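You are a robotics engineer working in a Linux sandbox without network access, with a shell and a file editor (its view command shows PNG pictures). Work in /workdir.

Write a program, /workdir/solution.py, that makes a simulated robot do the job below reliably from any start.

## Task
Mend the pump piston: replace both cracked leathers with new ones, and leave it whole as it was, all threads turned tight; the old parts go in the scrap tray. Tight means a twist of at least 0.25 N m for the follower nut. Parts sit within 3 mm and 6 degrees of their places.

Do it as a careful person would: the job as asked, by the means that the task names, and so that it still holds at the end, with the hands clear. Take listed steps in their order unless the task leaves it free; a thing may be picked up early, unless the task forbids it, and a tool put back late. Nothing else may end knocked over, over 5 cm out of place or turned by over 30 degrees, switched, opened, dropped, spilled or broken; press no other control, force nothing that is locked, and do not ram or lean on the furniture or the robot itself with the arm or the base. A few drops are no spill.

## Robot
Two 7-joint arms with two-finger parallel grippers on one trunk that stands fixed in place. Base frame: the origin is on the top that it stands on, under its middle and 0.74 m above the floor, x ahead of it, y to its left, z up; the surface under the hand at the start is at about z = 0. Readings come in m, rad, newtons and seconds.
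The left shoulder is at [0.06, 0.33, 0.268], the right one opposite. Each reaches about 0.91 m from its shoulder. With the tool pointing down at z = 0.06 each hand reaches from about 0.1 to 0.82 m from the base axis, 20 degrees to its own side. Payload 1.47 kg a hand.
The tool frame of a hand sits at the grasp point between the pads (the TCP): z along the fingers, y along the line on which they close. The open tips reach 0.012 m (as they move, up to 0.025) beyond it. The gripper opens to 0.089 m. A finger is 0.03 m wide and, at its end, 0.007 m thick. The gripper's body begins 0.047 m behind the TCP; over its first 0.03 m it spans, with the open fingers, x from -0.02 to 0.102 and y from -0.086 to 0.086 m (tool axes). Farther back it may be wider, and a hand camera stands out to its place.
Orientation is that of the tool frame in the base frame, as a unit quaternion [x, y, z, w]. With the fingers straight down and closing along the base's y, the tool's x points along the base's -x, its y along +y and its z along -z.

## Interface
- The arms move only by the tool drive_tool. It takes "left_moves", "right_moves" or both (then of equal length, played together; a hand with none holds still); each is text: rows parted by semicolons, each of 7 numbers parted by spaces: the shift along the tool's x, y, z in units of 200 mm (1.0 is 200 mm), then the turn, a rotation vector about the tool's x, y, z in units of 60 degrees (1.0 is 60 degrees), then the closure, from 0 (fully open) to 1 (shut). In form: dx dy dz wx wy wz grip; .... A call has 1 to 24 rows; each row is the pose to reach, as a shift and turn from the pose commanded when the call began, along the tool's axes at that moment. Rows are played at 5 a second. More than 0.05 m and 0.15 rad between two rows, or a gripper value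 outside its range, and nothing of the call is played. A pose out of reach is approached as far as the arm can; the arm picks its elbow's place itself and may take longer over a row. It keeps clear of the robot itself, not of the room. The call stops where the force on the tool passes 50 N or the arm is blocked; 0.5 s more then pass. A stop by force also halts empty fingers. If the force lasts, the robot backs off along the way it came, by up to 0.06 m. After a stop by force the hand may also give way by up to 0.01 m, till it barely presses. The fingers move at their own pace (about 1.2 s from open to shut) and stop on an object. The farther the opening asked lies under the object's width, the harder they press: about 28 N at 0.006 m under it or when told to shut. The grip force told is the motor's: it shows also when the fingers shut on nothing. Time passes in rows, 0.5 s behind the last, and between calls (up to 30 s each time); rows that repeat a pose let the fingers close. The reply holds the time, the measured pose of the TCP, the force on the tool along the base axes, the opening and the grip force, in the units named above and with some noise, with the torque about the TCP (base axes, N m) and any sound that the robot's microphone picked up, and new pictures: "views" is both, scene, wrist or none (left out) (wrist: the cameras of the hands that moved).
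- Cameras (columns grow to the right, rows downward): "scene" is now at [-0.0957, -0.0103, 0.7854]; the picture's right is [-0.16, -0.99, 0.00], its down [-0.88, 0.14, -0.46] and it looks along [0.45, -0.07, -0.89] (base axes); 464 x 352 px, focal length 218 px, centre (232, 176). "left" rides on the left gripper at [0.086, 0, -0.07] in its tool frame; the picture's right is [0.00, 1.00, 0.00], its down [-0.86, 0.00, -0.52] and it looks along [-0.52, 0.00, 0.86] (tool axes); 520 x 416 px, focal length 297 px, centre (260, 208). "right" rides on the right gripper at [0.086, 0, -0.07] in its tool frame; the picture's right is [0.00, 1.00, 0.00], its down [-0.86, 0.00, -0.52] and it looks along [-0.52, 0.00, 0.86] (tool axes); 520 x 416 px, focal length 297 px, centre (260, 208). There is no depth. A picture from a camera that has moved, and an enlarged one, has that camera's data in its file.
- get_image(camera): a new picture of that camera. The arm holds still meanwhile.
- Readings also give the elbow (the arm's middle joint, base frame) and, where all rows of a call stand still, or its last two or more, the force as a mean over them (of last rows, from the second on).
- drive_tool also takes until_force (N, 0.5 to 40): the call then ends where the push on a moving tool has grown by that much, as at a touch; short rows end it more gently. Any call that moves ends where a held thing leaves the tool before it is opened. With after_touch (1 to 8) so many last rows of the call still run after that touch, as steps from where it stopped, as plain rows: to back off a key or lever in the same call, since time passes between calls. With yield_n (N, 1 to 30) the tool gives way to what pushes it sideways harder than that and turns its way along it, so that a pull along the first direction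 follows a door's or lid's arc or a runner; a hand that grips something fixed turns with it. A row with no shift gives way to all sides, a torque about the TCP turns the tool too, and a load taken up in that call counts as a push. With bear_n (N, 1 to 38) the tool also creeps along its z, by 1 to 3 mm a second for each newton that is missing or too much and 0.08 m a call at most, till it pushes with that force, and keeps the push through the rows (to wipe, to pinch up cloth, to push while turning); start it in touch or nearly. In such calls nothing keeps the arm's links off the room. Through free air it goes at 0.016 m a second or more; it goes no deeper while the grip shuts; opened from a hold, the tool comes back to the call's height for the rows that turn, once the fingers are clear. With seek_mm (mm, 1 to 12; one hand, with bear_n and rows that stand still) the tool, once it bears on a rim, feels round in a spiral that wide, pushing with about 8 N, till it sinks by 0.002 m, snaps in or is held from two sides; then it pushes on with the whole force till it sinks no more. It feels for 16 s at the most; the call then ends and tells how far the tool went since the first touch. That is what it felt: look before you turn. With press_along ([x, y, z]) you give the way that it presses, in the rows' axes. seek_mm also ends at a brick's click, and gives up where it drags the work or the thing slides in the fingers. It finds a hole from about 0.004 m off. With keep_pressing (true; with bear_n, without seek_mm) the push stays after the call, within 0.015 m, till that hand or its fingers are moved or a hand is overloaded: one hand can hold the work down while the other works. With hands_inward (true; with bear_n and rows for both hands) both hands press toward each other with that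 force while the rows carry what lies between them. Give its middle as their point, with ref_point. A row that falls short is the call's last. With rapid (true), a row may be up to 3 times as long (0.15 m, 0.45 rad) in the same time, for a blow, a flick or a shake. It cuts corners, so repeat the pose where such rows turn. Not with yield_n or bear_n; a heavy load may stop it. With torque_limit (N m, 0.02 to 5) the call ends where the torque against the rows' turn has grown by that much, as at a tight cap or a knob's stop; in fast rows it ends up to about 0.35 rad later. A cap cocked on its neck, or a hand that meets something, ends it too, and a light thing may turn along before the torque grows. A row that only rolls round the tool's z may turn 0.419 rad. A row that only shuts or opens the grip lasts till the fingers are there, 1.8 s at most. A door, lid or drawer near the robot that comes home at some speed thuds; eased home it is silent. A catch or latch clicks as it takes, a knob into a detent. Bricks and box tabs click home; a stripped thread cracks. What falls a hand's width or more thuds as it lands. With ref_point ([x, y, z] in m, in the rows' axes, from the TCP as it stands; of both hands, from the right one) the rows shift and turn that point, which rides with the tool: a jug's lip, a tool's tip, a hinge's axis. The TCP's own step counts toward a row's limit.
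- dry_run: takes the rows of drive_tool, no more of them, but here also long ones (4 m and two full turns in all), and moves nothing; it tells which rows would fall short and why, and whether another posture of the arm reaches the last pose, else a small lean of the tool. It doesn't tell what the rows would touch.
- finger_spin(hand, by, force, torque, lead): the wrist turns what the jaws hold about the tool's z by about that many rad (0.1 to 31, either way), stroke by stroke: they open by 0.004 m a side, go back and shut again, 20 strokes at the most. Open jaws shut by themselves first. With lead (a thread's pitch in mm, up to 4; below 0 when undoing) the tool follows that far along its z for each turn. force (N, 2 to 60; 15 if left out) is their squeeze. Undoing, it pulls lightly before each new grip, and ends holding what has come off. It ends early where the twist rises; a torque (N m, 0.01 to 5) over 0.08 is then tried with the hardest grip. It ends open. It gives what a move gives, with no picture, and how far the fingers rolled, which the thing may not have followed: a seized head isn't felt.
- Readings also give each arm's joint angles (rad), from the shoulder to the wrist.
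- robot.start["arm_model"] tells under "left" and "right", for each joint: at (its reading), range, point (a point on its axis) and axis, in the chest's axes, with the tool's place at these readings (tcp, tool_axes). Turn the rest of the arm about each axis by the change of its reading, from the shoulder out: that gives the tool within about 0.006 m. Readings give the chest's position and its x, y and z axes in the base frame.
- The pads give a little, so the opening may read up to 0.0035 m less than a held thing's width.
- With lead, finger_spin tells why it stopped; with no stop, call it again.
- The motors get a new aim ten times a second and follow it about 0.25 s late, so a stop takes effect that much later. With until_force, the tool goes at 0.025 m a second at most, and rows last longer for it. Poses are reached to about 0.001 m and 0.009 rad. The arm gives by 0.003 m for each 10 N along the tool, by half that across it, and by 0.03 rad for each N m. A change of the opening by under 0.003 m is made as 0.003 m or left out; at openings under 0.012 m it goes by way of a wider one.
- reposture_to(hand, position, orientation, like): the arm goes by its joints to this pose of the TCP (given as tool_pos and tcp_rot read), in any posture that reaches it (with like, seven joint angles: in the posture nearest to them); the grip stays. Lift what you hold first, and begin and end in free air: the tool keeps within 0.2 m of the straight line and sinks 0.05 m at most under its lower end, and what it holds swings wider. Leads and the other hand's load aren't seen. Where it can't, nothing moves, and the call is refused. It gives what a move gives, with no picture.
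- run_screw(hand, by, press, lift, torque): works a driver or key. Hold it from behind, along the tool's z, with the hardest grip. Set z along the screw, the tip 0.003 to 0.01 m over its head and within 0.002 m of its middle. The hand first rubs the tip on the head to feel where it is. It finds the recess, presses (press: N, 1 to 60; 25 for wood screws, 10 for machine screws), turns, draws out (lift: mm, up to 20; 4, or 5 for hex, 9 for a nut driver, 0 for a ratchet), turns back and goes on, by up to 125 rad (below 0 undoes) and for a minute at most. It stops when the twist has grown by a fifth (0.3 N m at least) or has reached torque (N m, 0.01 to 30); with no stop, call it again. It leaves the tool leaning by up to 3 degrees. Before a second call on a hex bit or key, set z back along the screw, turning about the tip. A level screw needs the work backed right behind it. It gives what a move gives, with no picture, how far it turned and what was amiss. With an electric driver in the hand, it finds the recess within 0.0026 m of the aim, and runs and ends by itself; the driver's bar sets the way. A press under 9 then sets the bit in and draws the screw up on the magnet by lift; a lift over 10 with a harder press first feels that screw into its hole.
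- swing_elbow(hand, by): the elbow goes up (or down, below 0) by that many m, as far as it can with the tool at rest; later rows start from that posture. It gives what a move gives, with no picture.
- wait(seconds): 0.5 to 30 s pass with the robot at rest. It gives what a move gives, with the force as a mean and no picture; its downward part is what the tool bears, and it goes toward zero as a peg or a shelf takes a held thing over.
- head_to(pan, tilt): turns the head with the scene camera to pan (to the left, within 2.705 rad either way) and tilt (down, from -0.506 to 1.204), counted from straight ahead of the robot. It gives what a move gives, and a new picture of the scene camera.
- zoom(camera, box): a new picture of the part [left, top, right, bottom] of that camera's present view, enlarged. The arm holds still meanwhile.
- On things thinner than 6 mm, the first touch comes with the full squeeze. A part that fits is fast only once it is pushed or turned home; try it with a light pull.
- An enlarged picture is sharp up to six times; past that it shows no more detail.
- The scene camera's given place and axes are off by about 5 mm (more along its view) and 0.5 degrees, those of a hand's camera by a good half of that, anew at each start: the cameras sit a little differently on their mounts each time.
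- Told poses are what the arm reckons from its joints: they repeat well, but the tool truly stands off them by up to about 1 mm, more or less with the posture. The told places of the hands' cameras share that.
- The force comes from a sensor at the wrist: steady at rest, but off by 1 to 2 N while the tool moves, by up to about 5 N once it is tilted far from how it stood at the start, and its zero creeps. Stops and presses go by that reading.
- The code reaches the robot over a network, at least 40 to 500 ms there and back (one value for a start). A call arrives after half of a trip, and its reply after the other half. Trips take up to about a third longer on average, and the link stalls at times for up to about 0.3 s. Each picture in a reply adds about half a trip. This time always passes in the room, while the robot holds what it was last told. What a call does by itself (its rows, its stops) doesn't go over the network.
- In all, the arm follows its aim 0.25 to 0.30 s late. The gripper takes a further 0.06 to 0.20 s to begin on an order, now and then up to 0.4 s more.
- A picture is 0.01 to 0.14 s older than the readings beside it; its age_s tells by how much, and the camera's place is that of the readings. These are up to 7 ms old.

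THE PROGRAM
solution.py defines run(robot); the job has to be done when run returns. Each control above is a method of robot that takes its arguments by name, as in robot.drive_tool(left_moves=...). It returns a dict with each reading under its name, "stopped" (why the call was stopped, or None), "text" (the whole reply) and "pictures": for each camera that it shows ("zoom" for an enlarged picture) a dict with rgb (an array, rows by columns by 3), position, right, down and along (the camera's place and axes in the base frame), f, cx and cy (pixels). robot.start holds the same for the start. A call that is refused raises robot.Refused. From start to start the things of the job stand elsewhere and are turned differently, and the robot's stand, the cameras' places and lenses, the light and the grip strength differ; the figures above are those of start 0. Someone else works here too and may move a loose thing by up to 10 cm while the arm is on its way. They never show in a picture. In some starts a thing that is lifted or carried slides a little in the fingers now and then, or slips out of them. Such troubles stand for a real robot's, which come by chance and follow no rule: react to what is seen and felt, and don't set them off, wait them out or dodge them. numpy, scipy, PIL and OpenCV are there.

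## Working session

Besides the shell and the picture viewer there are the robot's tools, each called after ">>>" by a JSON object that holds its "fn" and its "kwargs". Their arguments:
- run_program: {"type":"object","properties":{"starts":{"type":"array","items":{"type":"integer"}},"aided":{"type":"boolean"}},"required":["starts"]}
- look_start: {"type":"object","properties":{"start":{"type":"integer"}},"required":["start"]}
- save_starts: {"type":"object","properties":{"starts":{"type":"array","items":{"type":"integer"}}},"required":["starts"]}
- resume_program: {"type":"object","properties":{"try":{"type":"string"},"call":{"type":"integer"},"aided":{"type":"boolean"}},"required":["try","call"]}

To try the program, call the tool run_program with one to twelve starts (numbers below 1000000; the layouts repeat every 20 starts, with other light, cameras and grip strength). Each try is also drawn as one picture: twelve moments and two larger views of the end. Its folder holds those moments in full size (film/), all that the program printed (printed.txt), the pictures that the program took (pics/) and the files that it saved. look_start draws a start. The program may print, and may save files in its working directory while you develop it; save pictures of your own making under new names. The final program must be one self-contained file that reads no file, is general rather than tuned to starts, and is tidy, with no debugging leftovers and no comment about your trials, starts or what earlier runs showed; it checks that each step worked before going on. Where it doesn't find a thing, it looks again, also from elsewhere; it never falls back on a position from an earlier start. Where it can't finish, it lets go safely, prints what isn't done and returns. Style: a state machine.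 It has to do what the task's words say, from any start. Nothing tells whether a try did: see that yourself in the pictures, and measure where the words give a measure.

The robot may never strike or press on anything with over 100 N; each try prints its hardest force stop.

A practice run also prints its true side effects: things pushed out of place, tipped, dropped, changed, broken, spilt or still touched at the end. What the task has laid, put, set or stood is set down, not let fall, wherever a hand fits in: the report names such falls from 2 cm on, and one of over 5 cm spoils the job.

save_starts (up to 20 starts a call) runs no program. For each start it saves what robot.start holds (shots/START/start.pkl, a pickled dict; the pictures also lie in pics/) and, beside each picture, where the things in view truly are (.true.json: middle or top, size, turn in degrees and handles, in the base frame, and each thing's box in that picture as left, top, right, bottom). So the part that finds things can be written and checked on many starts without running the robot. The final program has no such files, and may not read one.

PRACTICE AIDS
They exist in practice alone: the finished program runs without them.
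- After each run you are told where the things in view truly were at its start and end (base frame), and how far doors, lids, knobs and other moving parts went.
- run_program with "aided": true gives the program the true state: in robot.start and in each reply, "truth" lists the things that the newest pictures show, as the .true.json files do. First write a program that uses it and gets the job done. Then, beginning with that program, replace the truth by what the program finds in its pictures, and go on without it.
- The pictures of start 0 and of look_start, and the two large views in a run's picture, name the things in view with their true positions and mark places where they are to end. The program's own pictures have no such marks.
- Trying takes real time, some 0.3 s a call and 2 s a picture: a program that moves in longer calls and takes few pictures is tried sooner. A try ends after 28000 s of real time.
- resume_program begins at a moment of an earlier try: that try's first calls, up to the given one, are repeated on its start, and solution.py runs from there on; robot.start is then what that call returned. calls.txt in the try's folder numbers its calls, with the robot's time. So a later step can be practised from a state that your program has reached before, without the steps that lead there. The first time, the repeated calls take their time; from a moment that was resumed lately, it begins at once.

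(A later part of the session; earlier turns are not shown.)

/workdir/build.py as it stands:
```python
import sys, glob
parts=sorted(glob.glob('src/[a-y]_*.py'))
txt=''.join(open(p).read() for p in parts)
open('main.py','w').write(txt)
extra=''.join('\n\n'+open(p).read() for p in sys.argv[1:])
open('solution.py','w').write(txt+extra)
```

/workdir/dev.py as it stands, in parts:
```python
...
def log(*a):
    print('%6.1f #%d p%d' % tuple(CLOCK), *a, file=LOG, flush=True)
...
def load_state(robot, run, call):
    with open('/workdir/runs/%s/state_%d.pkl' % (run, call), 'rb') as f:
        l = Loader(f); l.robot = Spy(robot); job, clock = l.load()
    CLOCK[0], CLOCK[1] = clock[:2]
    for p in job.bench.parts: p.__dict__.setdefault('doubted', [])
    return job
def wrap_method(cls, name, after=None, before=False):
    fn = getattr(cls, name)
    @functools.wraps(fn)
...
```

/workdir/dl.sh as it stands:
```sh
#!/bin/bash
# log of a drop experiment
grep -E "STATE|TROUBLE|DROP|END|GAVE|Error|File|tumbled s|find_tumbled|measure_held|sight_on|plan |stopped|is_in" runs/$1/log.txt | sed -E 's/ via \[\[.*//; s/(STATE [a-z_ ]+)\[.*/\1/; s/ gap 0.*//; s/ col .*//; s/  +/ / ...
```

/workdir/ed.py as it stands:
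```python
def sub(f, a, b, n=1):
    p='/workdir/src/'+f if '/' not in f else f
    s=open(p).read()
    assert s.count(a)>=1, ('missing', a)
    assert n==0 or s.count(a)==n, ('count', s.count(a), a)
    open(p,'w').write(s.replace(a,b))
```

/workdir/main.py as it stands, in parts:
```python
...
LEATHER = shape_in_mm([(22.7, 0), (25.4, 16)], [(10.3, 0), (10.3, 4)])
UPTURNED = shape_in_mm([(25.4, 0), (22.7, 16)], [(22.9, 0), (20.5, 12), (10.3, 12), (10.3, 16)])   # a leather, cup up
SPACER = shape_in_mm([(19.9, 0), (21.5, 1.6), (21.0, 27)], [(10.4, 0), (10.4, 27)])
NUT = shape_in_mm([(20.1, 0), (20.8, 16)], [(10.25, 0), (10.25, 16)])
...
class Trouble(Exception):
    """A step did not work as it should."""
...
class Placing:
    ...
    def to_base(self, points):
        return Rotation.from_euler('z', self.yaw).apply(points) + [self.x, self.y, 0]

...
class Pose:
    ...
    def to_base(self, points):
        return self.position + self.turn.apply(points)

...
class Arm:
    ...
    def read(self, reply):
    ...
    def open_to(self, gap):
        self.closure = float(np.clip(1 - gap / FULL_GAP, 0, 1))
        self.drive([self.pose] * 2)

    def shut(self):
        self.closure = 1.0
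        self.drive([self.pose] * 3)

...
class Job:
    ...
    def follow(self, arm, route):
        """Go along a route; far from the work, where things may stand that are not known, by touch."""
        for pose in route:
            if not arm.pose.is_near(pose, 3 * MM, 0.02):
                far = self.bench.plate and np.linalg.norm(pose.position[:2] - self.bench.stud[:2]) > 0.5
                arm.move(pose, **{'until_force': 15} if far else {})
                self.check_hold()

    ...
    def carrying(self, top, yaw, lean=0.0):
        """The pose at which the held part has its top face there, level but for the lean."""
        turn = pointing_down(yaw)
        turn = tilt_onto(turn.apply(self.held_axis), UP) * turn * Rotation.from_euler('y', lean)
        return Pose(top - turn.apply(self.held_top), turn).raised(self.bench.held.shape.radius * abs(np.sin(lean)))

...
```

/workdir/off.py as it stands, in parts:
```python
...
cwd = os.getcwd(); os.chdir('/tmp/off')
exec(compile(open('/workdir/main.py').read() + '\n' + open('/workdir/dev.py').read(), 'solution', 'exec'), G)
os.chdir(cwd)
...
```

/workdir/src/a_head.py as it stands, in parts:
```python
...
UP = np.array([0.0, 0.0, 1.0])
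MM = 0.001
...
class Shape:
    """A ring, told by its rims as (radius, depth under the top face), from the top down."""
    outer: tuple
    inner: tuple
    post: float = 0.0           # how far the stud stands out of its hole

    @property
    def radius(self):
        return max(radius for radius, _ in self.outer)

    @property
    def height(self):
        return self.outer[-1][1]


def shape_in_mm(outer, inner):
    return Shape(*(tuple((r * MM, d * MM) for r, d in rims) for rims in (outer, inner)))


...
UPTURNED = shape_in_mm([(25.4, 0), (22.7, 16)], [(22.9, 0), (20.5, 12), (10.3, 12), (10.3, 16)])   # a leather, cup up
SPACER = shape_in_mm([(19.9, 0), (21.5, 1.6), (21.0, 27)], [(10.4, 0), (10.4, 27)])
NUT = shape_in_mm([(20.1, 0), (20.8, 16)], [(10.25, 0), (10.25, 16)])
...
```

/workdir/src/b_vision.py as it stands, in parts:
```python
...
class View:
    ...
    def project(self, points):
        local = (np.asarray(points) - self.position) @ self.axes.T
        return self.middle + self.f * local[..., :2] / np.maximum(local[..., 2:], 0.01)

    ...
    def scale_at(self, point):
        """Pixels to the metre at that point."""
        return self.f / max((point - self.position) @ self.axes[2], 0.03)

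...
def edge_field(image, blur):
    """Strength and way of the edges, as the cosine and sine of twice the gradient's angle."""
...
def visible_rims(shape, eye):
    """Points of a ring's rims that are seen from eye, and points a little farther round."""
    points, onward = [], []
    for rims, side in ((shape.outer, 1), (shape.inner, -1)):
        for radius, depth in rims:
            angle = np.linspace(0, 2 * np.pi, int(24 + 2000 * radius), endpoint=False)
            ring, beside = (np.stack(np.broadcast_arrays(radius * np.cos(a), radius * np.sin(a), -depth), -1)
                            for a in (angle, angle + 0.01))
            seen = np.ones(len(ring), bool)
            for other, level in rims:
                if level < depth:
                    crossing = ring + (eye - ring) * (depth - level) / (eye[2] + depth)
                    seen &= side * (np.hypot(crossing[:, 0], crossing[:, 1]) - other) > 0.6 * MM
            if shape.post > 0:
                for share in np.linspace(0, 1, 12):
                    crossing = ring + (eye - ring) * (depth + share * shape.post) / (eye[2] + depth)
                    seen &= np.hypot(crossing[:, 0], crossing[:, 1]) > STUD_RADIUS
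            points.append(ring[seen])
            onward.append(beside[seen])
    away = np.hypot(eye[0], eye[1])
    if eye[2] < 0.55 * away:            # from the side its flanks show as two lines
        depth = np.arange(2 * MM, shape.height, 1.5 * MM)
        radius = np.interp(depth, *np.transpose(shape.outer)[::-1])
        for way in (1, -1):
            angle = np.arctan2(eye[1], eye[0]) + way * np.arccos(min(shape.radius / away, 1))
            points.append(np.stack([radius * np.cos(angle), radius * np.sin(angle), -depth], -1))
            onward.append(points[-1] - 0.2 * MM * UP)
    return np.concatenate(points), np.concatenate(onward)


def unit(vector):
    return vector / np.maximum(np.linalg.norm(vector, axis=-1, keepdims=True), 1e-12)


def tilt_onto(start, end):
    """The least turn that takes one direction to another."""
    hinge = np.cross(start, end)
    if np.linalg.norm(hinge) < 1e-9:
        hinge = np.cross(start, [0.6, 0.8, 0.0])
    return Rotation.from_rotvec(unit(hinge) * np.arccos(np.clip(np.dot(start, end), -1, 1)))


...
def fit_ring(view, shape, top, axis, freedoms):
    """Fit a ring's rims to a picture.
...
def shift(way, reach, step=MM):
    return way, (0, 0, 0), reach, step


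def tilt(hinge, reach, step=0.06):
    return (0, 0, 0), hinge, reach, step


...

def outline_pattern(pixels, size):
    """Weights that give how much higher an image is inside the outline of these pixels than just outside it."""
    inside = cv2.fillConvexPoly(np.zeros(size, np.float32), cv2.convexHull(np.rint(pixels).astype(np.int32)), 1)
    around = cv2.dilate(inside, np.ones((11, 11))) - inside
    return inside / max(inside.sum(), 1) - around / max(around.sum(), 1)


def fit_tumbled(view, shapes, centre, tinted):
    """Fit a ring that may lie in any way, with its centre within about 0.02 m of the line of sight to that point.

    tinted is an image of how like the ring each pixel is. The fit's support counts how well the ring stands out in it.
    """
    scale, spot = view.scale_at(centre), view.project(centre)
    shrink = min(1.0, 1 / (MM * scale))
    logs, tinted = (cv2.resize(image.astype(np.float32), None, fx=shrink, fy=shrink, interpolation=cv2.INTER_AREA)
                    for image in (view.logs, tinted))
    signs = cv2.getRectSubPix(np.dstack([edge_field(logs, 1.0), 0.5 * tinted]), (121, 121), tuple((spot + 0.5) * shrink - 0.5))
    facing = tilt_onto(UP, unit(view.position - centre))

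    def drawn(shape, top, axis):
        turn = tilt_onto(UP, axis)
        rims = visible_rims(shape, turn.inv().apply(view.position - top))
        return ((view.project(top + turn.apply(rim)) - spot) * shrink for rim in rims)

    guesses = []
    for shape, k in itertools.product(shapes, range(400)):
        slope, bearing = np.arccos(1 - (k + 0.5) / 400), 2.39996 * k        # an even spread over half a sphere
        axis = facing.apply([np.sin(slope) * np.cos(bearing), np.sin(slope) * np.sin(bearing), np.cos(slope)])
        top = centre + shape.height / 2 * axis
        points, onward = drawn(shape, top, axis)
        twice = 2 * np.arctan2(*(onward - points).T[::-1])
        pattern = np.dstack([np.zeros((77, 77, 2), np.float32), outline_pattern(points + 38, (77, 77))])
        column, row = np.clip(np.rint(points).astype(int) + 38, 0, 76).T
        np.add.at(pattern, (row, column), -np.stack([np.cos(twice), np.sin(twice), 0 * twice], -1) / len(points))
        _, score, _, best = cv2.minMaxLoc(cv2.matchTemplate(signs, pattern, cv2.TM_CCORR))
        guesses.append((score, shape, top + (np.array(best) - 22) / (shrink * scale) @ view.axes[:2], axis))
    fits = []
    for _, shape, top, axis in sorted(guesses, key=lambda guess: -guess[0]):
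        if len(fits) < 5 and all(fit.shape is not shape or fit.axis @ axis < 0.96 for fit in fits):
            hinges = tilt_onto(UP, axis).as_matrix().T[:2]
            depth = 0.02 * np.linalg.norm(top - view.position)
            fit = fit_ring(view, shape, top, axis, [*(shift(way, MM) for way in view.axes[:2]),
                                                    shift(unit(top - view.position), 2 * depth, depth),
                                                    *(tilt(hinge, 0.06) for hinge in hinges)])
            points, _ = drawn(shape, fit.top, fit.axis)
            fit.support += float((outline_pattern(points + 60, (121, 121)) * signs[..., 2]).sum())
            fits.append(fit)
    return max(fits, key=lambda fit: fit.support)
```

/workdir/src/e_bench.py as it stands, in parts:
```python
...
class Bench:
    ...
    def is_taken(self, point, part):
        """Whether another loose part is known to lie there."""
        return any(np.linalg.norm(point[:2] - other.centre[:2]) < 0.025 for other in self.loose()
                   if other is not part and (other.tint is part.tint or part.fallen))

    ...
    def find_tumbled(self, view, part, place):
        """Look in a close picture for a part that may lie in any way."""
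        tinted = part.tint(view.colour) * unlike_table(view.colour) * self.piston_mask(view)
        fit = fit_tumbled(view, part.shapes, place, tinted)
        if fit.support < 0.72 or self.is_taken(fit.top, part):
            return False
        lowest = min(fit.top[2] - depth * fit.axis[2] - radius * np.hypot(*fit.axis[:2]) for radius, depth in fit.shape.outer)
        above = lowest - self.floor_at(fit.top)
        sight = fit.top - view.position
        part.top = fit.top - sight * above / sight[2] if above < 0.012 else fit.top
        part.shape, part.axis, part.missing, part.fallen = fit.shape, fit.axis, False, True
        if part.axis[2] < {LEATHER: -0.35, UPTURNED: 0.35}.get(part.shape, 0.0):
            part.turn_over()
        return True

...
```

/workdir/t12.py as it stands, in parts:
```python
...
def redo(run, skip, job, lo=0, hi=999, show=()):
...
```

View /workdir/pics/m.png

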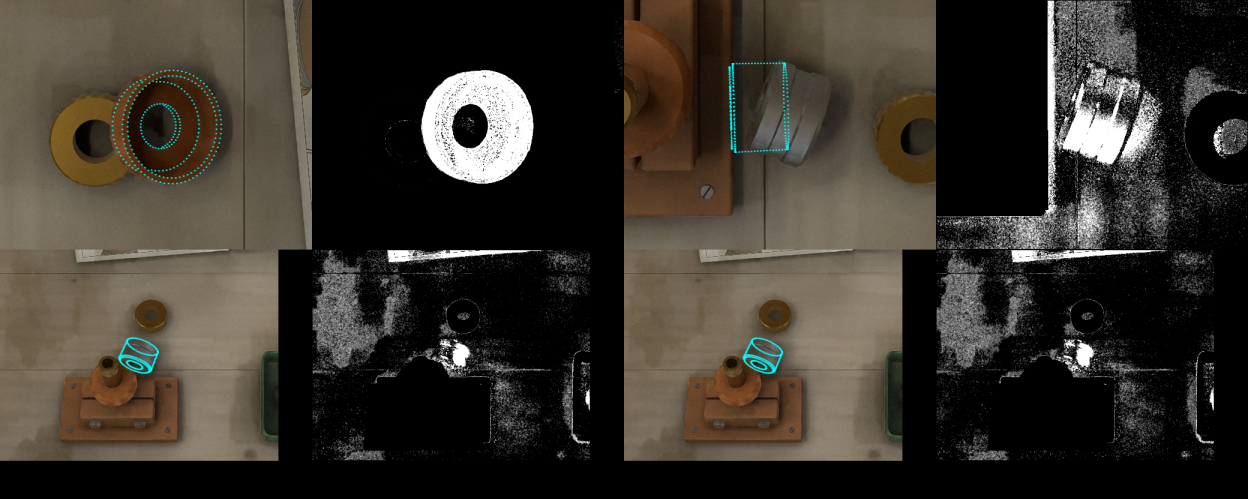

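```bash
cd /workdir && python3 - <<'E'
s=open('src/b_vision.py').read()
i=s.index('def outline_pattern')
s=s[:i]+'''def fit_tumbled(view, shapes, centre, tinted):
    """Fit a ring that may lie in any way, with its centre within about 0.02 m of the line of sight to that point.

    tinted is an image of how like the ring each pixel is; the fit's support counts how well the ring stands out in it.
    """
    scale, spot = view.scale_at(centre), view.project(centre)
    shrink = min(1.0, 1 / (MM * scale))
    logs, tinted = (cv2.resize(image.astype(np.float32), None, fx=shrink, fy=shrink, interpolation=cv2.INTER_AREA)
                    for image in (view.logs, tinted))
    signs = np.dstack([edge_field(logs, 0.8), 0.5 * tinted])
    signs = cv2.getRectSubPix(signs, (121, 121), tuple((spot + 0.5) * shrink - 0.5))

    def pattern(shape, top, axis, half):
        """Weights for the signs: the way of the ring's edges, and its outline against the band round it."""
        turn = tilt_onto(UP, axis)
        points, onward = ((view.project(top + turn.apply(rim)) - spot) * shrink + half
                          for rim in visible_rims(shape, turn.inv().apply(view.position - top)))
        cells, twice = np.clip(np.rint(points), 0, 2 * half).astype(np.int32), 2 * np.arctan2(*(onward - points).T[::-1])
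        edges = np.zeros((2 * half + 1, 2 * half + 1, 2), np.float32)
        edges[cells[:, 1], cells[:, 0]] = -np.stack([np.cos(twice), np.sin(twice)], -1)
        inside = cv2.fillConvexPoly(np.zeros_like(edges[..., 0]), cv2.convexHull(cells), 1)
        band = cv2.dilate(inside, np.ones((11, 11))) - inside
        return np.dstack([edges / np.square(edges).sum(), inside / inside.sum() - band / band.sum()])

    facing, guesses = tilt_onto(UP, unit(view.position - centre)), []
    for shape, k in itertools.product(shapes, range(400)):
        slope, bearing = np.arccos(1 - (k + 0.5) / 400), 2.39996 * k        # an even spread over half a sphere
        axis = facing.apply([np.sin(slope) * np.cos(bearing), np.sin(slope) * np.sin(bearing), np.cos(slope)])
        top = centre + shape.height / 2 * axis
        _, score, _, best = cv2.minMaxLoc(cv2.matchTemplate(signs, pattern(shape, top, axis, 38), cv2.TM_CCORR))
        guesses.append((score, shape, top + (np.array(best) - 22) / (shrink * scale) @ view.axes[:2], axis))
    fits = []
    for _, shape, top, axis in sorted(guesses, key=lambda guess: -guess[0]):
        if len(fits) < 5 and all(fit.shape is not shape or fit.axis @ axis < 0.96 for fit in fits):
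            hinges = tilt_onto(UP, axis).as_matrix().T[:2]
            depth = 0.01 * np.linalg.norm(top - view.position)
            fit = fit_ring(view, shape, top, axis, [*(shift(way, MM) for way in view.axes[:2]),
                                                    shift(unit(top - view.position), 2 * depth, depth),
                                                    *(tilt(hinge, 0.06) for hinge in hinges)])
            fits.append(replace(fit, support=float((pattern(shape, fit.top, fit.axis, 60) * signs).sum())))
    return max(fits, key=lambda fit: fit.support)
'''
open('src/b_vision.py','w').write(s)
from ed import sub
sub('b_vision.py','''    points, onward = [], []
    for rims, side in ((shape.outer, 1), (shape.inner, -1)):
''','''    points, onward = [], []
    away = np.hypot(eye[0], eye[1])
    from_side = eye[2] < 0.9 * away
    for rims, side in ((shape.outer + shape.bands * from_side, 1), (shape.inner, -1)):
''')
sub('b_vision.py','''    away = np.hypot(eye[0], eye[1])
    if eye[2] < 0.55 * away:            # from the side its flanks show as two lines
        depth = np.arange(2 * MM, shape.height, 1.5 * MM)
''','''    if from_side:                       # its flanks show as two lines
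        depth = np.arange(2 * MM, shape.height, MM)
''')
sub('b_vision.py','''    from_side = eye[2] < 0.9 * away''','''    from_side = bool(eye[2] < 0.9 * away)''')
sub('a_head.py','''    post: float = 0.0 ''','''    bands: tuple = ()           # further outer rims, which show only from the side
    post: float = 0.0 ''')
sub('a_head.py','''def shape_in_mm(outer, inner):
    return Shape(*(tuple((r * MM, d * MM) for r, d in rims) for rims in (outer, inner)))''','''def shape_in_mm(*lists_of_rims):
    return Shape(*(tuple((r * MM, d * MM) for r, d in rims) for rims in lists_of_rims))''')
sub('a_head.py','''[(10.4, 0), (10.4, 27)])''','''[(10.4, 0), (10.4, 27)], [(21.2, 9), (21.2, 18)])''')
E
python3 build.py; python3 t12.py | cut -c1-70
```

```text
3 lower n True hand 1.21 [0.292 0.006 0.014] [-0.    0.01  1.  ] 
5 lower n True hand 1.24 [0.291 0.007 0.013] [0.12 0.16 0.98] 
7 lower n True hand 1.24 [0.291 0.009 0.015] [0.01 0.01 1.  ] 
10 lower n True hand 1.11 [0.341 0.061 0.022] [0.46 0.1  0.88] UP
12 lower n True hand 1.10 [0.343 0.064 0.023] [0.45 0.09 0.89] UP
14 lower n True hand 1.11 [0.343 0.064 0.024] [0.45 0.09 0.89] UP
22 lower n True hand 1.19 [0.29  0.205 0.026] [-0.02  0.08  1.  ] 
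24 lower n True hand 1.13 [0.29  0.205 0.014] [-0.01  0.01  1.  ] 
26 lower n True hand 1.15 [0.29  0.205 0.015] [-0.    0.01  1.  ] 
30 lower n True hand 1.21 [ 0.199 -0.023  0.013] [0.01 0.01 1.  ] UP
32 lower n True hand 1.11 [ 0.198 -0.017  0.014] [ 0.   -0.01  1.  ] U
34 lower n True hand 1.07 [ 0.199 -0.018  0.015] [ 0.   -0.01  1.  ] U
55 spacer False hand 0.59 [0.233 0.069 0.005] [-0.94  0.34 -0.07] 
63 spacer False hand 0.51 [ 0.419 -0.108 -0.01 ] [-0.92 -0.01 -0.4 ] 
67 spacer False head 0.40 [ 0.02  -0.298  0.004] [-0.77  0.55 -0.33] 
68 spacer False head 0.66 [ 0.075 -0.037  0.045] [-0.   -1.    0.05] 
69 spacer False head 0.45 [ 0.056 -0.325 -0.05 ] [ 0.3  -0.85  0.42] 
70 spacer False head 0.68 [0.249 0.067 0.004] [-0.94  0.33 -0.  ] 
73 spacer False head 0.68 [ 0.102 -0.016  0.028] [0.97 0.   0.25] 
74 spacer False head 0.67 [0.248 0.066 0.007] [-0.94  0.35 -0.  ] 
76 spacer False head 0.51 [0.06  0.508 0.03 ] [ 0.72 -0.62 -0.3 ] 
79 spacer False head 0.68 [ 0.108 -0.018  0.002] [0.97 0.   0.25] 
80 spacer False head 0.23 [ 0.134 -0.352  0.016] [0.85 0.53 0.06] 
81 spacer False head 0.27 [ 0.548 -0.569  0.028] [ 0.66  0.75 -0.  ] 
82 spacer False head 0.68 [0.249 0.066 0.005] [-0.94  0.35 -0.  ] 
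86 spacer False head 0.52 [ 0.691 -0.38  -0.016] [0.71 0.01 0.7 ] 
87 spacer False head 0.27 [ 0.542 -0.29   0.021] [ 0.22  0.96 -0.18] 
88 spacer False head 0.17 [ 0.329  0.25  -0.011] [ 0.12 -0.97 -0.19] 
89 spacer False head 0.32 [ 0.322  0.055 -0.011] [-0.12 -0.79  0.6 ] 
91 spacer False head 0.43 [ 0.675  0.607 -0.003] [ 0.72 -0.    0.7 ] 
92 spacer False head 0.15 [0.309 0.238 0.024] [ 0.06 -0.96 -0.28] 
93 spacer False head 0.47 [ 0.689  0.622 -0.017] [ 0.72 -0.    0.7 ] 
94 spacer False head 0.13 [ 0.366  0.362 -0.021] [0.87 0.03 0.5 ] 
96 spacer False head 0.44 [ 0.644 -0.561  0.006] [-0.05 -0.83  0.55] 
97 spacer False head 0.55 [0.321 0.048 0.006] [-0.23 -0.46  0.86] 
98 spacer False head 0.26 [ 0.586 -0.588 -0.033] [ 0.    0.81 -0.58] 
99 spacer False head 0.51 [ 0.558 -0.58  -0.024] [-0.04  0.82 -0.57] 
103 spacer False head 0.32 [0.147 0.864 0.018] [-0.94 -0.   -0.34] 
104 spacer False head 0.32 [0.138 0.711 0.022] [-0.12 -0.72 -0.68] 
112 spacer False head 0.31 [ 0.176  0.951 -0.06 ] [-0.94  0.02 -0.33] 
113 spacer False head 0.58 [0.    0.332 0.026] [-0.18  0.94  0.29] 
114 spacer False head 0.47 [0.14  0.337 0.031] [ 0.75 -0.66  0.01] 
115 spacer False head 0.35 [ 0.159  0.759 -0.009] [-0.93 -0.   -0.36] 
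```

View /workdir/pics/m.png

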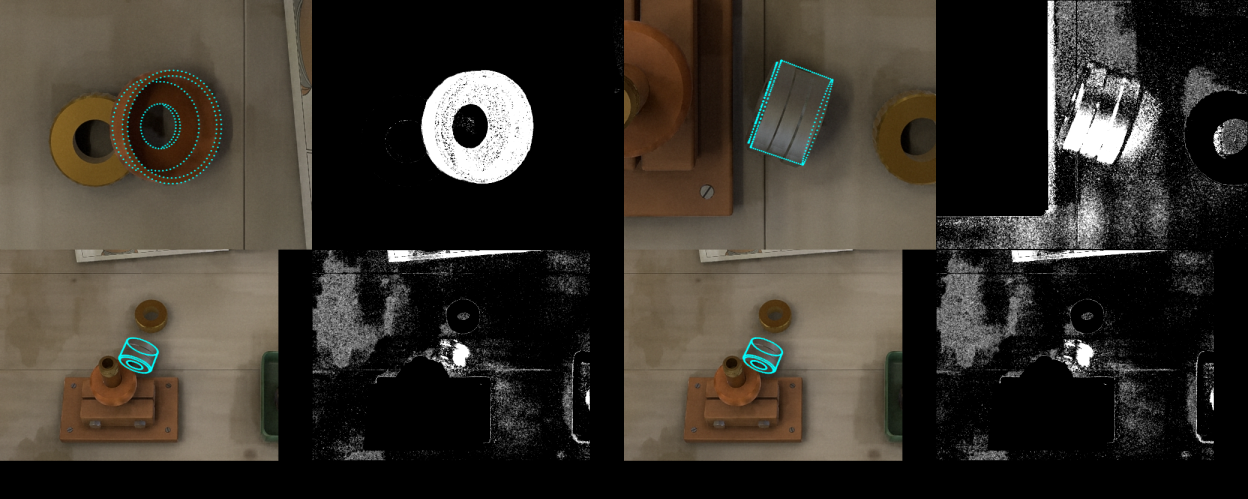

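```bash
cd /workdir && python3 - <<'E'
from ed import sub
sub('/workdir/dev.py','''    for p in job.bench.parts: p.__dict__.setdefault('doubted', [])
''','''    for p in job.bench.parts:
        p.__dict__.setdefault('doubted', [])
        p.shape = next(s for s in (LEATHER, UPTURNED, SPACER, NUT) if s.outer == p.shape.outer)
''')
sub('b_vision.py','''            fits.append(replace(fit, support=float((pattern(shape, fit.top, fit.axis, 60) * signs).sum())))''',
'''            fits.append(replace(fit, support=0.5 * fit.support + (pattern(shape, fit.top, fit.axis, 60) * signs).sum() / 1.5))''')
E
python3 build.py; python3 t12.py | cut -c1-70 | awk '$5>0.55 && $2=="spacer" || $2!="spacer"'
```

```text
3 lower n True hand 1.21 [0.292 0.006 0.014] [-0.    0.01  1.  ] 
5 lower n True hand 1.23 [0.291 0.008 0.014] [0.01 0.01 1.  ] 
7 lower n True hand 1.21 [0.291 0.009 0.015] [0.01 0.01 1.  ] 
10 lower n True hand 1.10 [0.341 0.061 0.022] [0.46 0.1  0.88] UP
12 lower n True hand 1.08 [0.343 0.064 0.023] [0.45 0.09 0.89] UP
14 lower n True hand 1.11 [0.343 0.064 0.024] [0.45 0.09 0.89] UP
22 lower n True hand 1.09 [0.29  0.205 0.026] [-0.02  0.08  1.  ] 
24 lower n True hand 1.10 [0.29  0.205 0.014] [-0.01  0.01  1.  ] 
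26 lower n True hand 1.15 [0.29  0.205 0.015] [-0.    0.01  1.  ] 
30 lower n True hand 1.22 [ 0.199 -0.023  0.013] [0.01 0.01 1.  ] UP
32 lower n True hand 1.16 [ 0.198 -0.017  0.014] [ 0.   -0.01  1.  ] U
34 lower n True hand 1.10 [ 0.199 -0.018  0.015] [ 0.   -0.01  1.  ] U
70 spacer False head 0.65 [0.244 0.065 0.016] [-0.94  0.34 -0.01] 
74 spacer False head 0.66 [0.239 0.064 0.027] [-0.94  0.35 -0.02] 
82 spacer False head 0.66 [0.243 0.065 0.02 ] [-0.94  0.35 -0.01] 
97 spacer False head 0.62 [0.321 0.048 0.006] [-0.23 -0.46  0.86] 
113 spacer False head 0.56 [ 0.035  0.304 -0.06 ] [-0.57 -0.75 -0.33] 
```

View /workdir/pics/m.png

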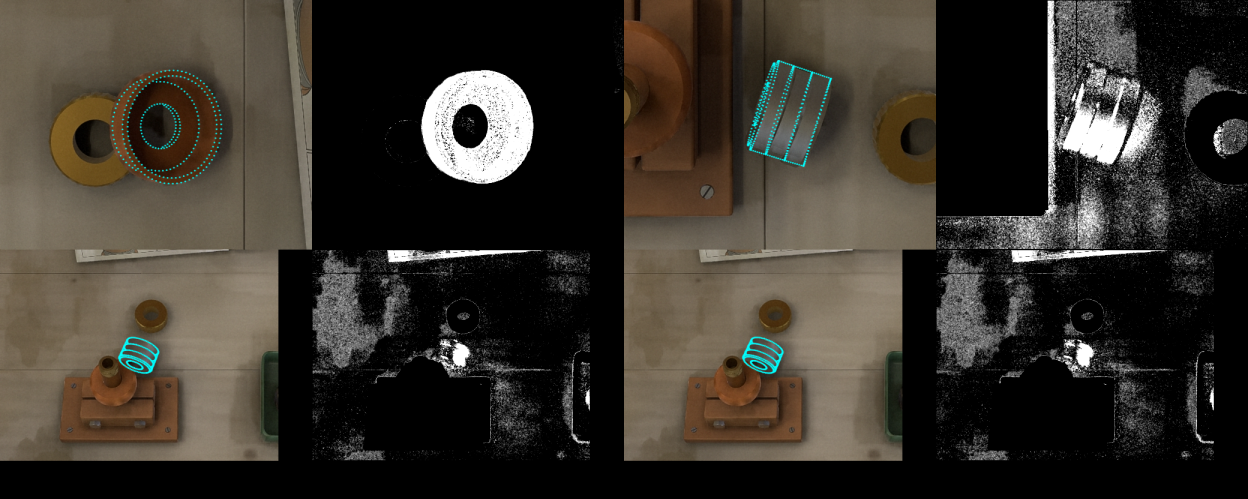

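```bash
cd /workdir && python3 - <<'E'
from ed import sub
sub('e_bench.py','''        if fit.support < 0.72 or self.is_taken(fit.top, part):''','''        if fit.support < (0.6 if part.missing else 0.47) or self.is_taken(fit.top, part):''')
E
cat > drop.py <<'E'
# ---- experiment: parts are let fall on purpose
def dropper(plans):
    """plans: {(state, part name): [(ref, dx, dy, z, lean), ...]}"""
    def hook(name):
        orig = getattr(Job, name)
        def state(job):
            part = job.bench.held
            todo = plans.get((name, part.name))
            if not todo: return orig(job)
            ref, dx, dy, z, lean = todo.pop(0)
            arm = job.holder
            place = getattr(job.bench, ref).to_base([dx, dy, z])
            log('DROP', part.name, ref, dx, dy, z, lean, place)
            route = next(filter(None, (job.route(arm, job.carrying(place, job.home_yaw + d, lean)) for d in (0, 0.8, -0.8, 1.6, -1.6))), None)
            if route is None:
                log('DROP out of reach'); return
            job.follow(arm, route)
            arm.open_to(0.075); arm.shut()
            raise Trouble('dropped on purpose %d %s' % (len(todo), part.name))
        state.__name__ = name
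        setattr(Job, name, state)
    for name in {n for n, _ in plans}: hook(name)
def experiment(robot, run, call, plans, first=None):
    job = load_state(robot, run, call)
    dropper(plans)
    def once():
        del job.survey
        return getattr(job, first)() if first else None
    job.survey = once
    global MOST_REPEATS
    MOST_REPEATS = 2
    try: job.run()
    except Exception: log(traceback.format_exc()); raise
    log('END')
E
cat > x1.py <<'E'
def run(robot):
    experiment(robot, '026_start17', 194, {
      ('thread_on', 'spacer'): [('plate', 0.0, 0.17, 0.035, 1.2), ('plate', 0, 0.045, 0.21, 0), ('plate', 0.0, 0.013, 0.21, 0), ('plate', 0.003, 0, 0.21, 0)]})
E
python3 build.py dev.py drop.py x1.py
```

```text
(no output)
```

>>> {"fn": "resume_program", "kwargs": {"try": "026_start17", "call": 194}}

```text
start 17: the program ran to its end; ended at 826 s after 336 calls; force stops 0; side effects: none; picture: runs/030_start17/film.png
truly, at the start (base frame, m): new leather middle [0.072, 0.189, 0.008], turned 151.0 degrees; new leather middle [0.27, 0.202, 0.008], turned 142.0 degrees; follower nut middle [0.18, 0.09, 0.143], turned -90.0 degrees; cracked leather middle [0.18, 0.09, 0.096], turned -90.0 degrees; cracked leather middle [0.18, 0.09, 0.127], turned -90.0 degrees; scrap tray top [0.19, -0.16, 0.004], turned -93.0 degrees; leaflet middle [0.506, -0.041, 0.133], turned -85.0 degrees
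truly, at the end (base frame, m): spacer ring middle [0.38, 0.119, 0.021], turned -174.0 degrees; new leather middle [0.072, 0.189, 0.008], turned 151.0 degrees; new leather middle [0.18, 0.09, 0.096], turned 143.0 degrees; follower nut middle [0.307, 0.056, 0.008], turned 45.0 degrees; cracked leather middle [0.188, -0.194, 0.012], turned -67.0 degrees; cracked leather middle [0.192, -0.122, 0.012], turned -88.0 degrees; scrap tray top [0.19, -0.16, 0.004], turned -93.0 degrees
thread_on: stopped in row 5 (right hand): the held thing left the tool
thread_on: dropped on purpose 2 spacer
fetch: the spacer is not where it was
fetch: the spacer has moved
fetch: no hand reaches the spacer
fetch: no hand reaches the spacer
Not done: the spacer is not on the piston; the upper new leather is not on the piston; the follower nut is not on the piston; the nut is not turned tight.
```

```bash
cd /workdir && ./dl.sh 030_start17 | grep -v -E "STATE recover" | head -120
```

```text
#194 p0 DROP spacer plate 0.0 0.17 0.035 1.2 [0.3503 0.09 0.035 ]
#196 p0 drive_tool stopped in row 5 (right hand): the held thing left the tool
#199 p0 STATE search spacer 
#205 p2 tumbled s0.88 [ 0.3927 -0.0706 0.0184] [-0.05 0.07 1. ] 
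#205 p2 find_tumbled True at [ 0.3974 -0.0693 0.014 ] [ 0.392 -0.0705 0.0153] axis [-0.05 0.07 1. ] 
#205 p2 STATE fetch spacer 
#206 p2 plan right yaw -15 lean -0.2
#210 p4 tumbled s0.74 [ 0.3923 -0.0681 0.0262] [-0.01 0. 1. ] 
#210 p4 find_tumbled True at [ 0.392 -0.0705 0.0153] [ 0.392 -0.068 0.0137] axis [-0.01 0. 1. ] 
#214 p6 tumbled s0.65 [ 0.392 -0.0679 0.0256] [0. 0. 1.] 
#214 p6 find_tumbled True at [ 0.392 -0.068 0.0137] [ 0.3908 -0.0676 0.0136] axis [0. 0. 1.] 
#219 p7 measure_held [-1.0605 0.1055 6.1749] tilt -10.9 base [ 0.3902 -0.0674 0.0671]
#219 p7 STATE lay_aside spacer 
#220 p7 plan right yaw -90 lean 0.0
#225 p9 measure_held [-0.9656 0.0859 5.8417] tilt -12.0 base [0.2936 0.2031 0.0719]
#227 p9 drive_tool stopped in row 7 (right hand): TOUCH
#230 p10 STATE fetch spacer 
#231 p10 plan right yaw -90 lean 0.0
#246 p14 measure_held [0.3881 0.0555 2.6897] tilt -0.6 base [0.293 0.2038 0.0675]
#246 p14 DROP spacer plate 0 0.045 0.21 0 [0.2253 0.09 0.21 ]
#255 p14 STATE search spacer 
#259 p15 sight_on_piston False [0.2251 0.0899 0.027 ]
#265 p17 tumbled s0.42 [0.3782 0.1306 0.0237] [-0.06 1. -0.07] 
#265 p17 find_tumbled False at [0.3776 0.11 0.014 ] 
#266 p18 tumbled s0.39 [0.0195 0.2802 0.0067] [-0.57 -0.82 -0.01] 
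#266 p18 find_tumbled False at [0.0491 0.2855 0.014 ] 
#267 p19 tumbled s0.36 [0.0514 0.2628 0.013 ] [-0.25 -0.95 -0.21] 
#267 p19 find_tumbled False at [0.0686 0.2795 0.014 ] 
#268 p20 tumbled s0.41 [ 0.3771 -0.0767 -0.0017] [-0.95 0. -0.31] 
#268 p20 find_tumbled False at [ 0.4046 -0.0625 0.014 ] 
#273 p22 tumbled s0.38 [ 0.4012 -0.0669 0.0017] [0.91 0.36 0.19] 
#273 p22 find_tumbled False at [ 0.3986 -0.0706 0.014 ] 
#274 p23 tumbled s0.36 [0.4162 0.1285 0.0108] [0.8 0.53 0.28] 
#274 p23 find_tumbled False at [0.3821 0.1274 0.014 ] 
#275 p24 tumbled s0.39 [0.3643 0.0228 0.009 ] [-0.91 -0.36 -0.19] 
#275 p24 find_tumbled False at [0.3911 0.0119 0.014 ] 
#276 p25 tumbled s0.41 [ 0.0484 -0.0646 0.0025] [ 0.96 -0. -0.27] 
#276 p25 find_tumbled False at [ 0.0281 -0.0706 0.014 ] 
#282 p28 tumbled s0.57 [ 0.0551 -0.2723 0.016 ] [-0.09 0.92 -0.37] 
#282 p28 find_tumbled False at [ 0.0534 -0.2959 0.014 ] 
#283 p29 tumbled s0.52 [ 0.0996 -0.0168 0.0357] [ 0.97 -0. 0.25] 
#283 p29 find_tumbled False at [ 0.0849 -0.0094 0.014 ] 
#284 p30 tumbled s0.51 [ 0.0241 -0.2916 0.0098] [-0.69 0.64 -0.35] 
#284 p30 find_tumbled False at [ 0.0339 -0.3049 0.014 ] 
#285 p31 tumbled s0.54 [0.3926 0.0982 0.0197] [ 0.13 -0.99 -0.04] 
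#285 p31 find_tumbled False at [0.3819 0.1121 0.014 ] 
#287 p33 tumbled s0.47 [ 0.1019 -0.0174 0.0273] [ 0.97 -0. 0.25] 
#287 p33 find_tumbled False at [ 0.085 -0.0109 0.014 ] 
#288 p34 tumbled s0.57 [0.3779 0.0952 0.0408] [ 0.14 -0.99 -0.05] 
#288 p34 find_tumbled False at [0.3865 0.1076 0.014 ] 
#289 p35 tumbled s0.36 [ 0.057 0.549 -0.0101] [ 0.86 -0.5 -0.15] 
#289 p35 find_tumbled False at [0.0325 0.5381 0.014 ] 
#290 p36 tumbled s0.42 [0.2236 0.4707 0.0528] [ 0.93 -0.06 0.36] 
#290 p36 find_tumbled False at [0.2125 0.4736 0.014 ] 
#292 p38 tumbled s0.53 [ 0.1 -0.0167 0.0343] [0.97 0. 0.25] 
#292 p38 find_tumbled False at [ 0.0847 -0.0094 0.014 ] 
#293 p39 tumbled s0.29 [ 0.1167 -0.4134 -0.0009] [-0.38 -0.86 0.34] 
#293 p39 find_tumbled False at [ 0.1027 -0.3769 0.014 ] 
#294 p40 tumbled s0.35 [ 0.5594 -0.5668 -0.0038] [-0. 0.81 -0.58] 
#294 p40 find_tumbled False at [ 0.5362 -0.5719 0.014 ] 
#295 p41 tumbled s0.49 [ 0.1737 -0.5625 0.0262] [-0.94 0. -0.35] 
#295 p41 find_tumbled False at [ 0.1957 -0.5854 0.014 ] 
#298 p44 tumbled s0.50 [ 0.6418 -0.3133 0.0038] [ 0.21 0.96 -0.19] 
#298 p44 find_tumbled False at [ 0.641 -0.3407 0.014 ] 
#299 p45 tumbled s0.17 [0.3148 0.2345 0.016 ] [ 0.12 -0.97 -0.21] 
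#299 p45 find_tumbled False at [0.3305 0.2608 0.014 ] 
#300 p46 tumbled s0.43 [ 0.5349 -0.2851 0.0295] [ 0.19 0.97 -0.16] 
#300 p46 find_tumbled False at [ 0.572 -0.3242 0.014 ] 
#301 p47 tumbled s0.31 [0.3215 0.0632 0.0303] [-0.82 -0.33 -0.47] 
#301 p47 find_tumbled False at [0.3305 0.0898 0.014 ] 
#303 p49 tumbled s0.47 [0.6668 0.6033 0.0057] [ 0.72 -0. 0.7 ] 
#303 p49 find_tumbled False at [0.6412 0.6025 0.014 ] 
#304 p50 tumbled s0.17 [ 0.3272 0.2461 -0.0067] [ 0.1 -0.96 -0.25] 
#304 p50 find_tumbled False at [0.3277 0.259 0.014 ] 
#305 p51 tumbled s0.53 [ 0.7214 0.6601 -0.0499] [ 0.72 -0. 0.7 ] 
#305 p51 find_tumbled False at [0.6397 0.583 0.014 ] 
#306 p52 tumbled s0.27 [0.3253 0.0605 0.0242] [-0.79 -0.39 -0.47] 
#306 p52 find_tumbled False at [0.3337 0.091 0.014 ] 
#308 p54 tumbled s0.45 [ 0.6607 -0.5177 0.0155] [0.72 0.01 0.7 ] 
#308 p54 find_tumbled False at [ 0.6423 -0.5343 0.014 ] 
#309 p55 tumbled s0.29 [ 0.5377 -0.5658 -0.0037] [-0.03 0.8 -0.59] 
#309 p55 find_tumbled False at [ 0.5538 -0.5913 0.014 ] 
#310 p56 tumbled s0.48 [ 0.4952 -0.6188 -0.0497] [-0.84 -0.04 -0.54] 
#310 p56 find_tumbled False at [ 0.4908 -0.5613 0.014 ] 
#311 p57 tumbled s0.45 [ 0.6871 -0.35 -0.0117] [ 0.74 -0.02 0.67] 
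#311 p57 find_tumbled False at [ 0.6408 -0.3363 0.014 ] 
#314 p60 tumbled s0.32 [ 0.1462 0.723 -0.0016] [-0.18 -0.71 -0.68] 
#314 p60 find_tumbled False at [0.1649 0.7414 0.014 ] 
#315 p61 tumbled s0.23 [0.1425 0.8699 0.0154] [-0.95 0.01 -0.33] 
#315 p61 find_tumbled False at [0.1634 0.8854 0.014 ] 
#316 p62 tumbled s0.32 [ 0.1692 0.9255 -0.0346] [-0.94 -0.01 -0.34] 
#316 p62 find_tumbled False at [0.1649 0.9049 0.014 ] 
#317 p63 tumbled s0.66 [ 0.1485 0.5708 -0.0148] [-0.39 0.82 0.41] 
#317 p63 find_tumbled True at [0.1394 0.5554 0.014 ] [0.1388 0.5305 0.0247] axis [-0.39 0.82 0.41] 
#317 p63 STATE fetch spacer
#320 p63 plan left yaw -60 lean -0.65
#326 p65 tumbled s0.18 [0.1073 0.5228 0.0053] [-0.97 -0.09 -0.24] 
#326 p65 find_tumbled False at [0.1388 0.5305 0.0247] 
#326 p65 TROUBLE the spacer is not where it was ['fetch', 'sight_loose']
#328 p65 STATE search spacer 
#335 p67 tumbled s0.45 [0.4132 0.6356 0.0046] [ 0.79 -0.55 0.28] 
#335 p67 find_tumbled False at [0.3866 0.6398 0.014 ] 
#336 p68 tumbled s0.43 [0.0946 0.3876 0.0064] [ 0.39 0.87 -0.29] 
#336 p68 find_tumbled False at [0.0731 0.3773 0.014 ] 
#337 p69 tumbled s0.45 [0.0442 0.396 0.0045] [-0.14 0.97 -0.18] 
#337 p69 find_tumbled False at [0.0536 0.3773 0.014 ] 
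#338 p70 tumbled s0.40 [ 0.0457 0.3951 -0.0016] [-0.1 0.98 -0.18] 
#338 p70 find_tumbled False at [0.0341 0.3713 0.014 ] 
#343 p72 tumbled s0.45 [0.3946 0.7441 0.033 ] [ 0.79 -0.56 0.25] 
#343 p72 find_tumbled False at [0.3795 0.7581 0.014 ] 
#344 p73 tumbled s0.46 [ 0.0018 0.364 -0.0067] [-0.78 0.62 -0.08] 
#344 p73 find_tumbled False at [0.018 0.3531 0.014 ] 
#345 p74 tumbled s0.42 [0.104 0.39 0.0138] [ 0.47 0.75 -0.47] 
#345 p74 find_tumbled False at [0.0735 0.3756 0.014 ] 
#346 p75 tumbled s0.43 [ 0.0213 0.3838 -0.0011] [-0.53 0.81 -0.24] 
#346 p75 find_tumbled False at [0.054 0.3831 0.014 ] 
#352 p78 tumbled s0.57 [ 0.025 -0.3062 -0.0202] [-0.73 0.59 -0.35] 
#352 p78 find_tumbled False at [ 0.0416 -0.3057 0.014 ] 
#353 p79 tumbled s0.53 [ 0.1026 -0.0167 0.0271] [ 0.96 -0.04 0.28] 
#353 p79 find_tumbled False at [ 0.0851 -0.0117 0.014 ] 
```

```bash
cd /workdir && ls runs/030_start17/pics | grep png | sort -n | head -4; cat > t13.py <<'E'
from t12 import *
redo('030_start17',1,state('030_start17',255),2,34,(4,6,17,23,31,34))
E
python3 t13.py | awk '$1==4||$1==6||$1==17||$1==23||$1==31||$1==34'
```

```text
221_zoom.png
232_right.png
233_zoom.png
237_right.png
4 spacer True hand 0.75 [ 0.392 -0.068  0.027] [-0.01  0.    1.  ] 
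6 spacer True hand 0.65 [ 0.392 -0.068  0.026] [ 0. -0.  1.] 
17 spacer False hand 0.42 [0.378 0.13  0.022] [-0.1   0.99 -0.05] 
23 spacer False hand 0.39 [0.401 0.137 0.036] [0.81 0.52 0.28] 
31 spacer False head 0.55 [0.393 0.098 0.019] [ 0.12 -0.99 -0.04] 
34 spacer False head 0.55 [0.384 0.097 0.03 ] [ 0.13 -0.99 -0.05] 
```

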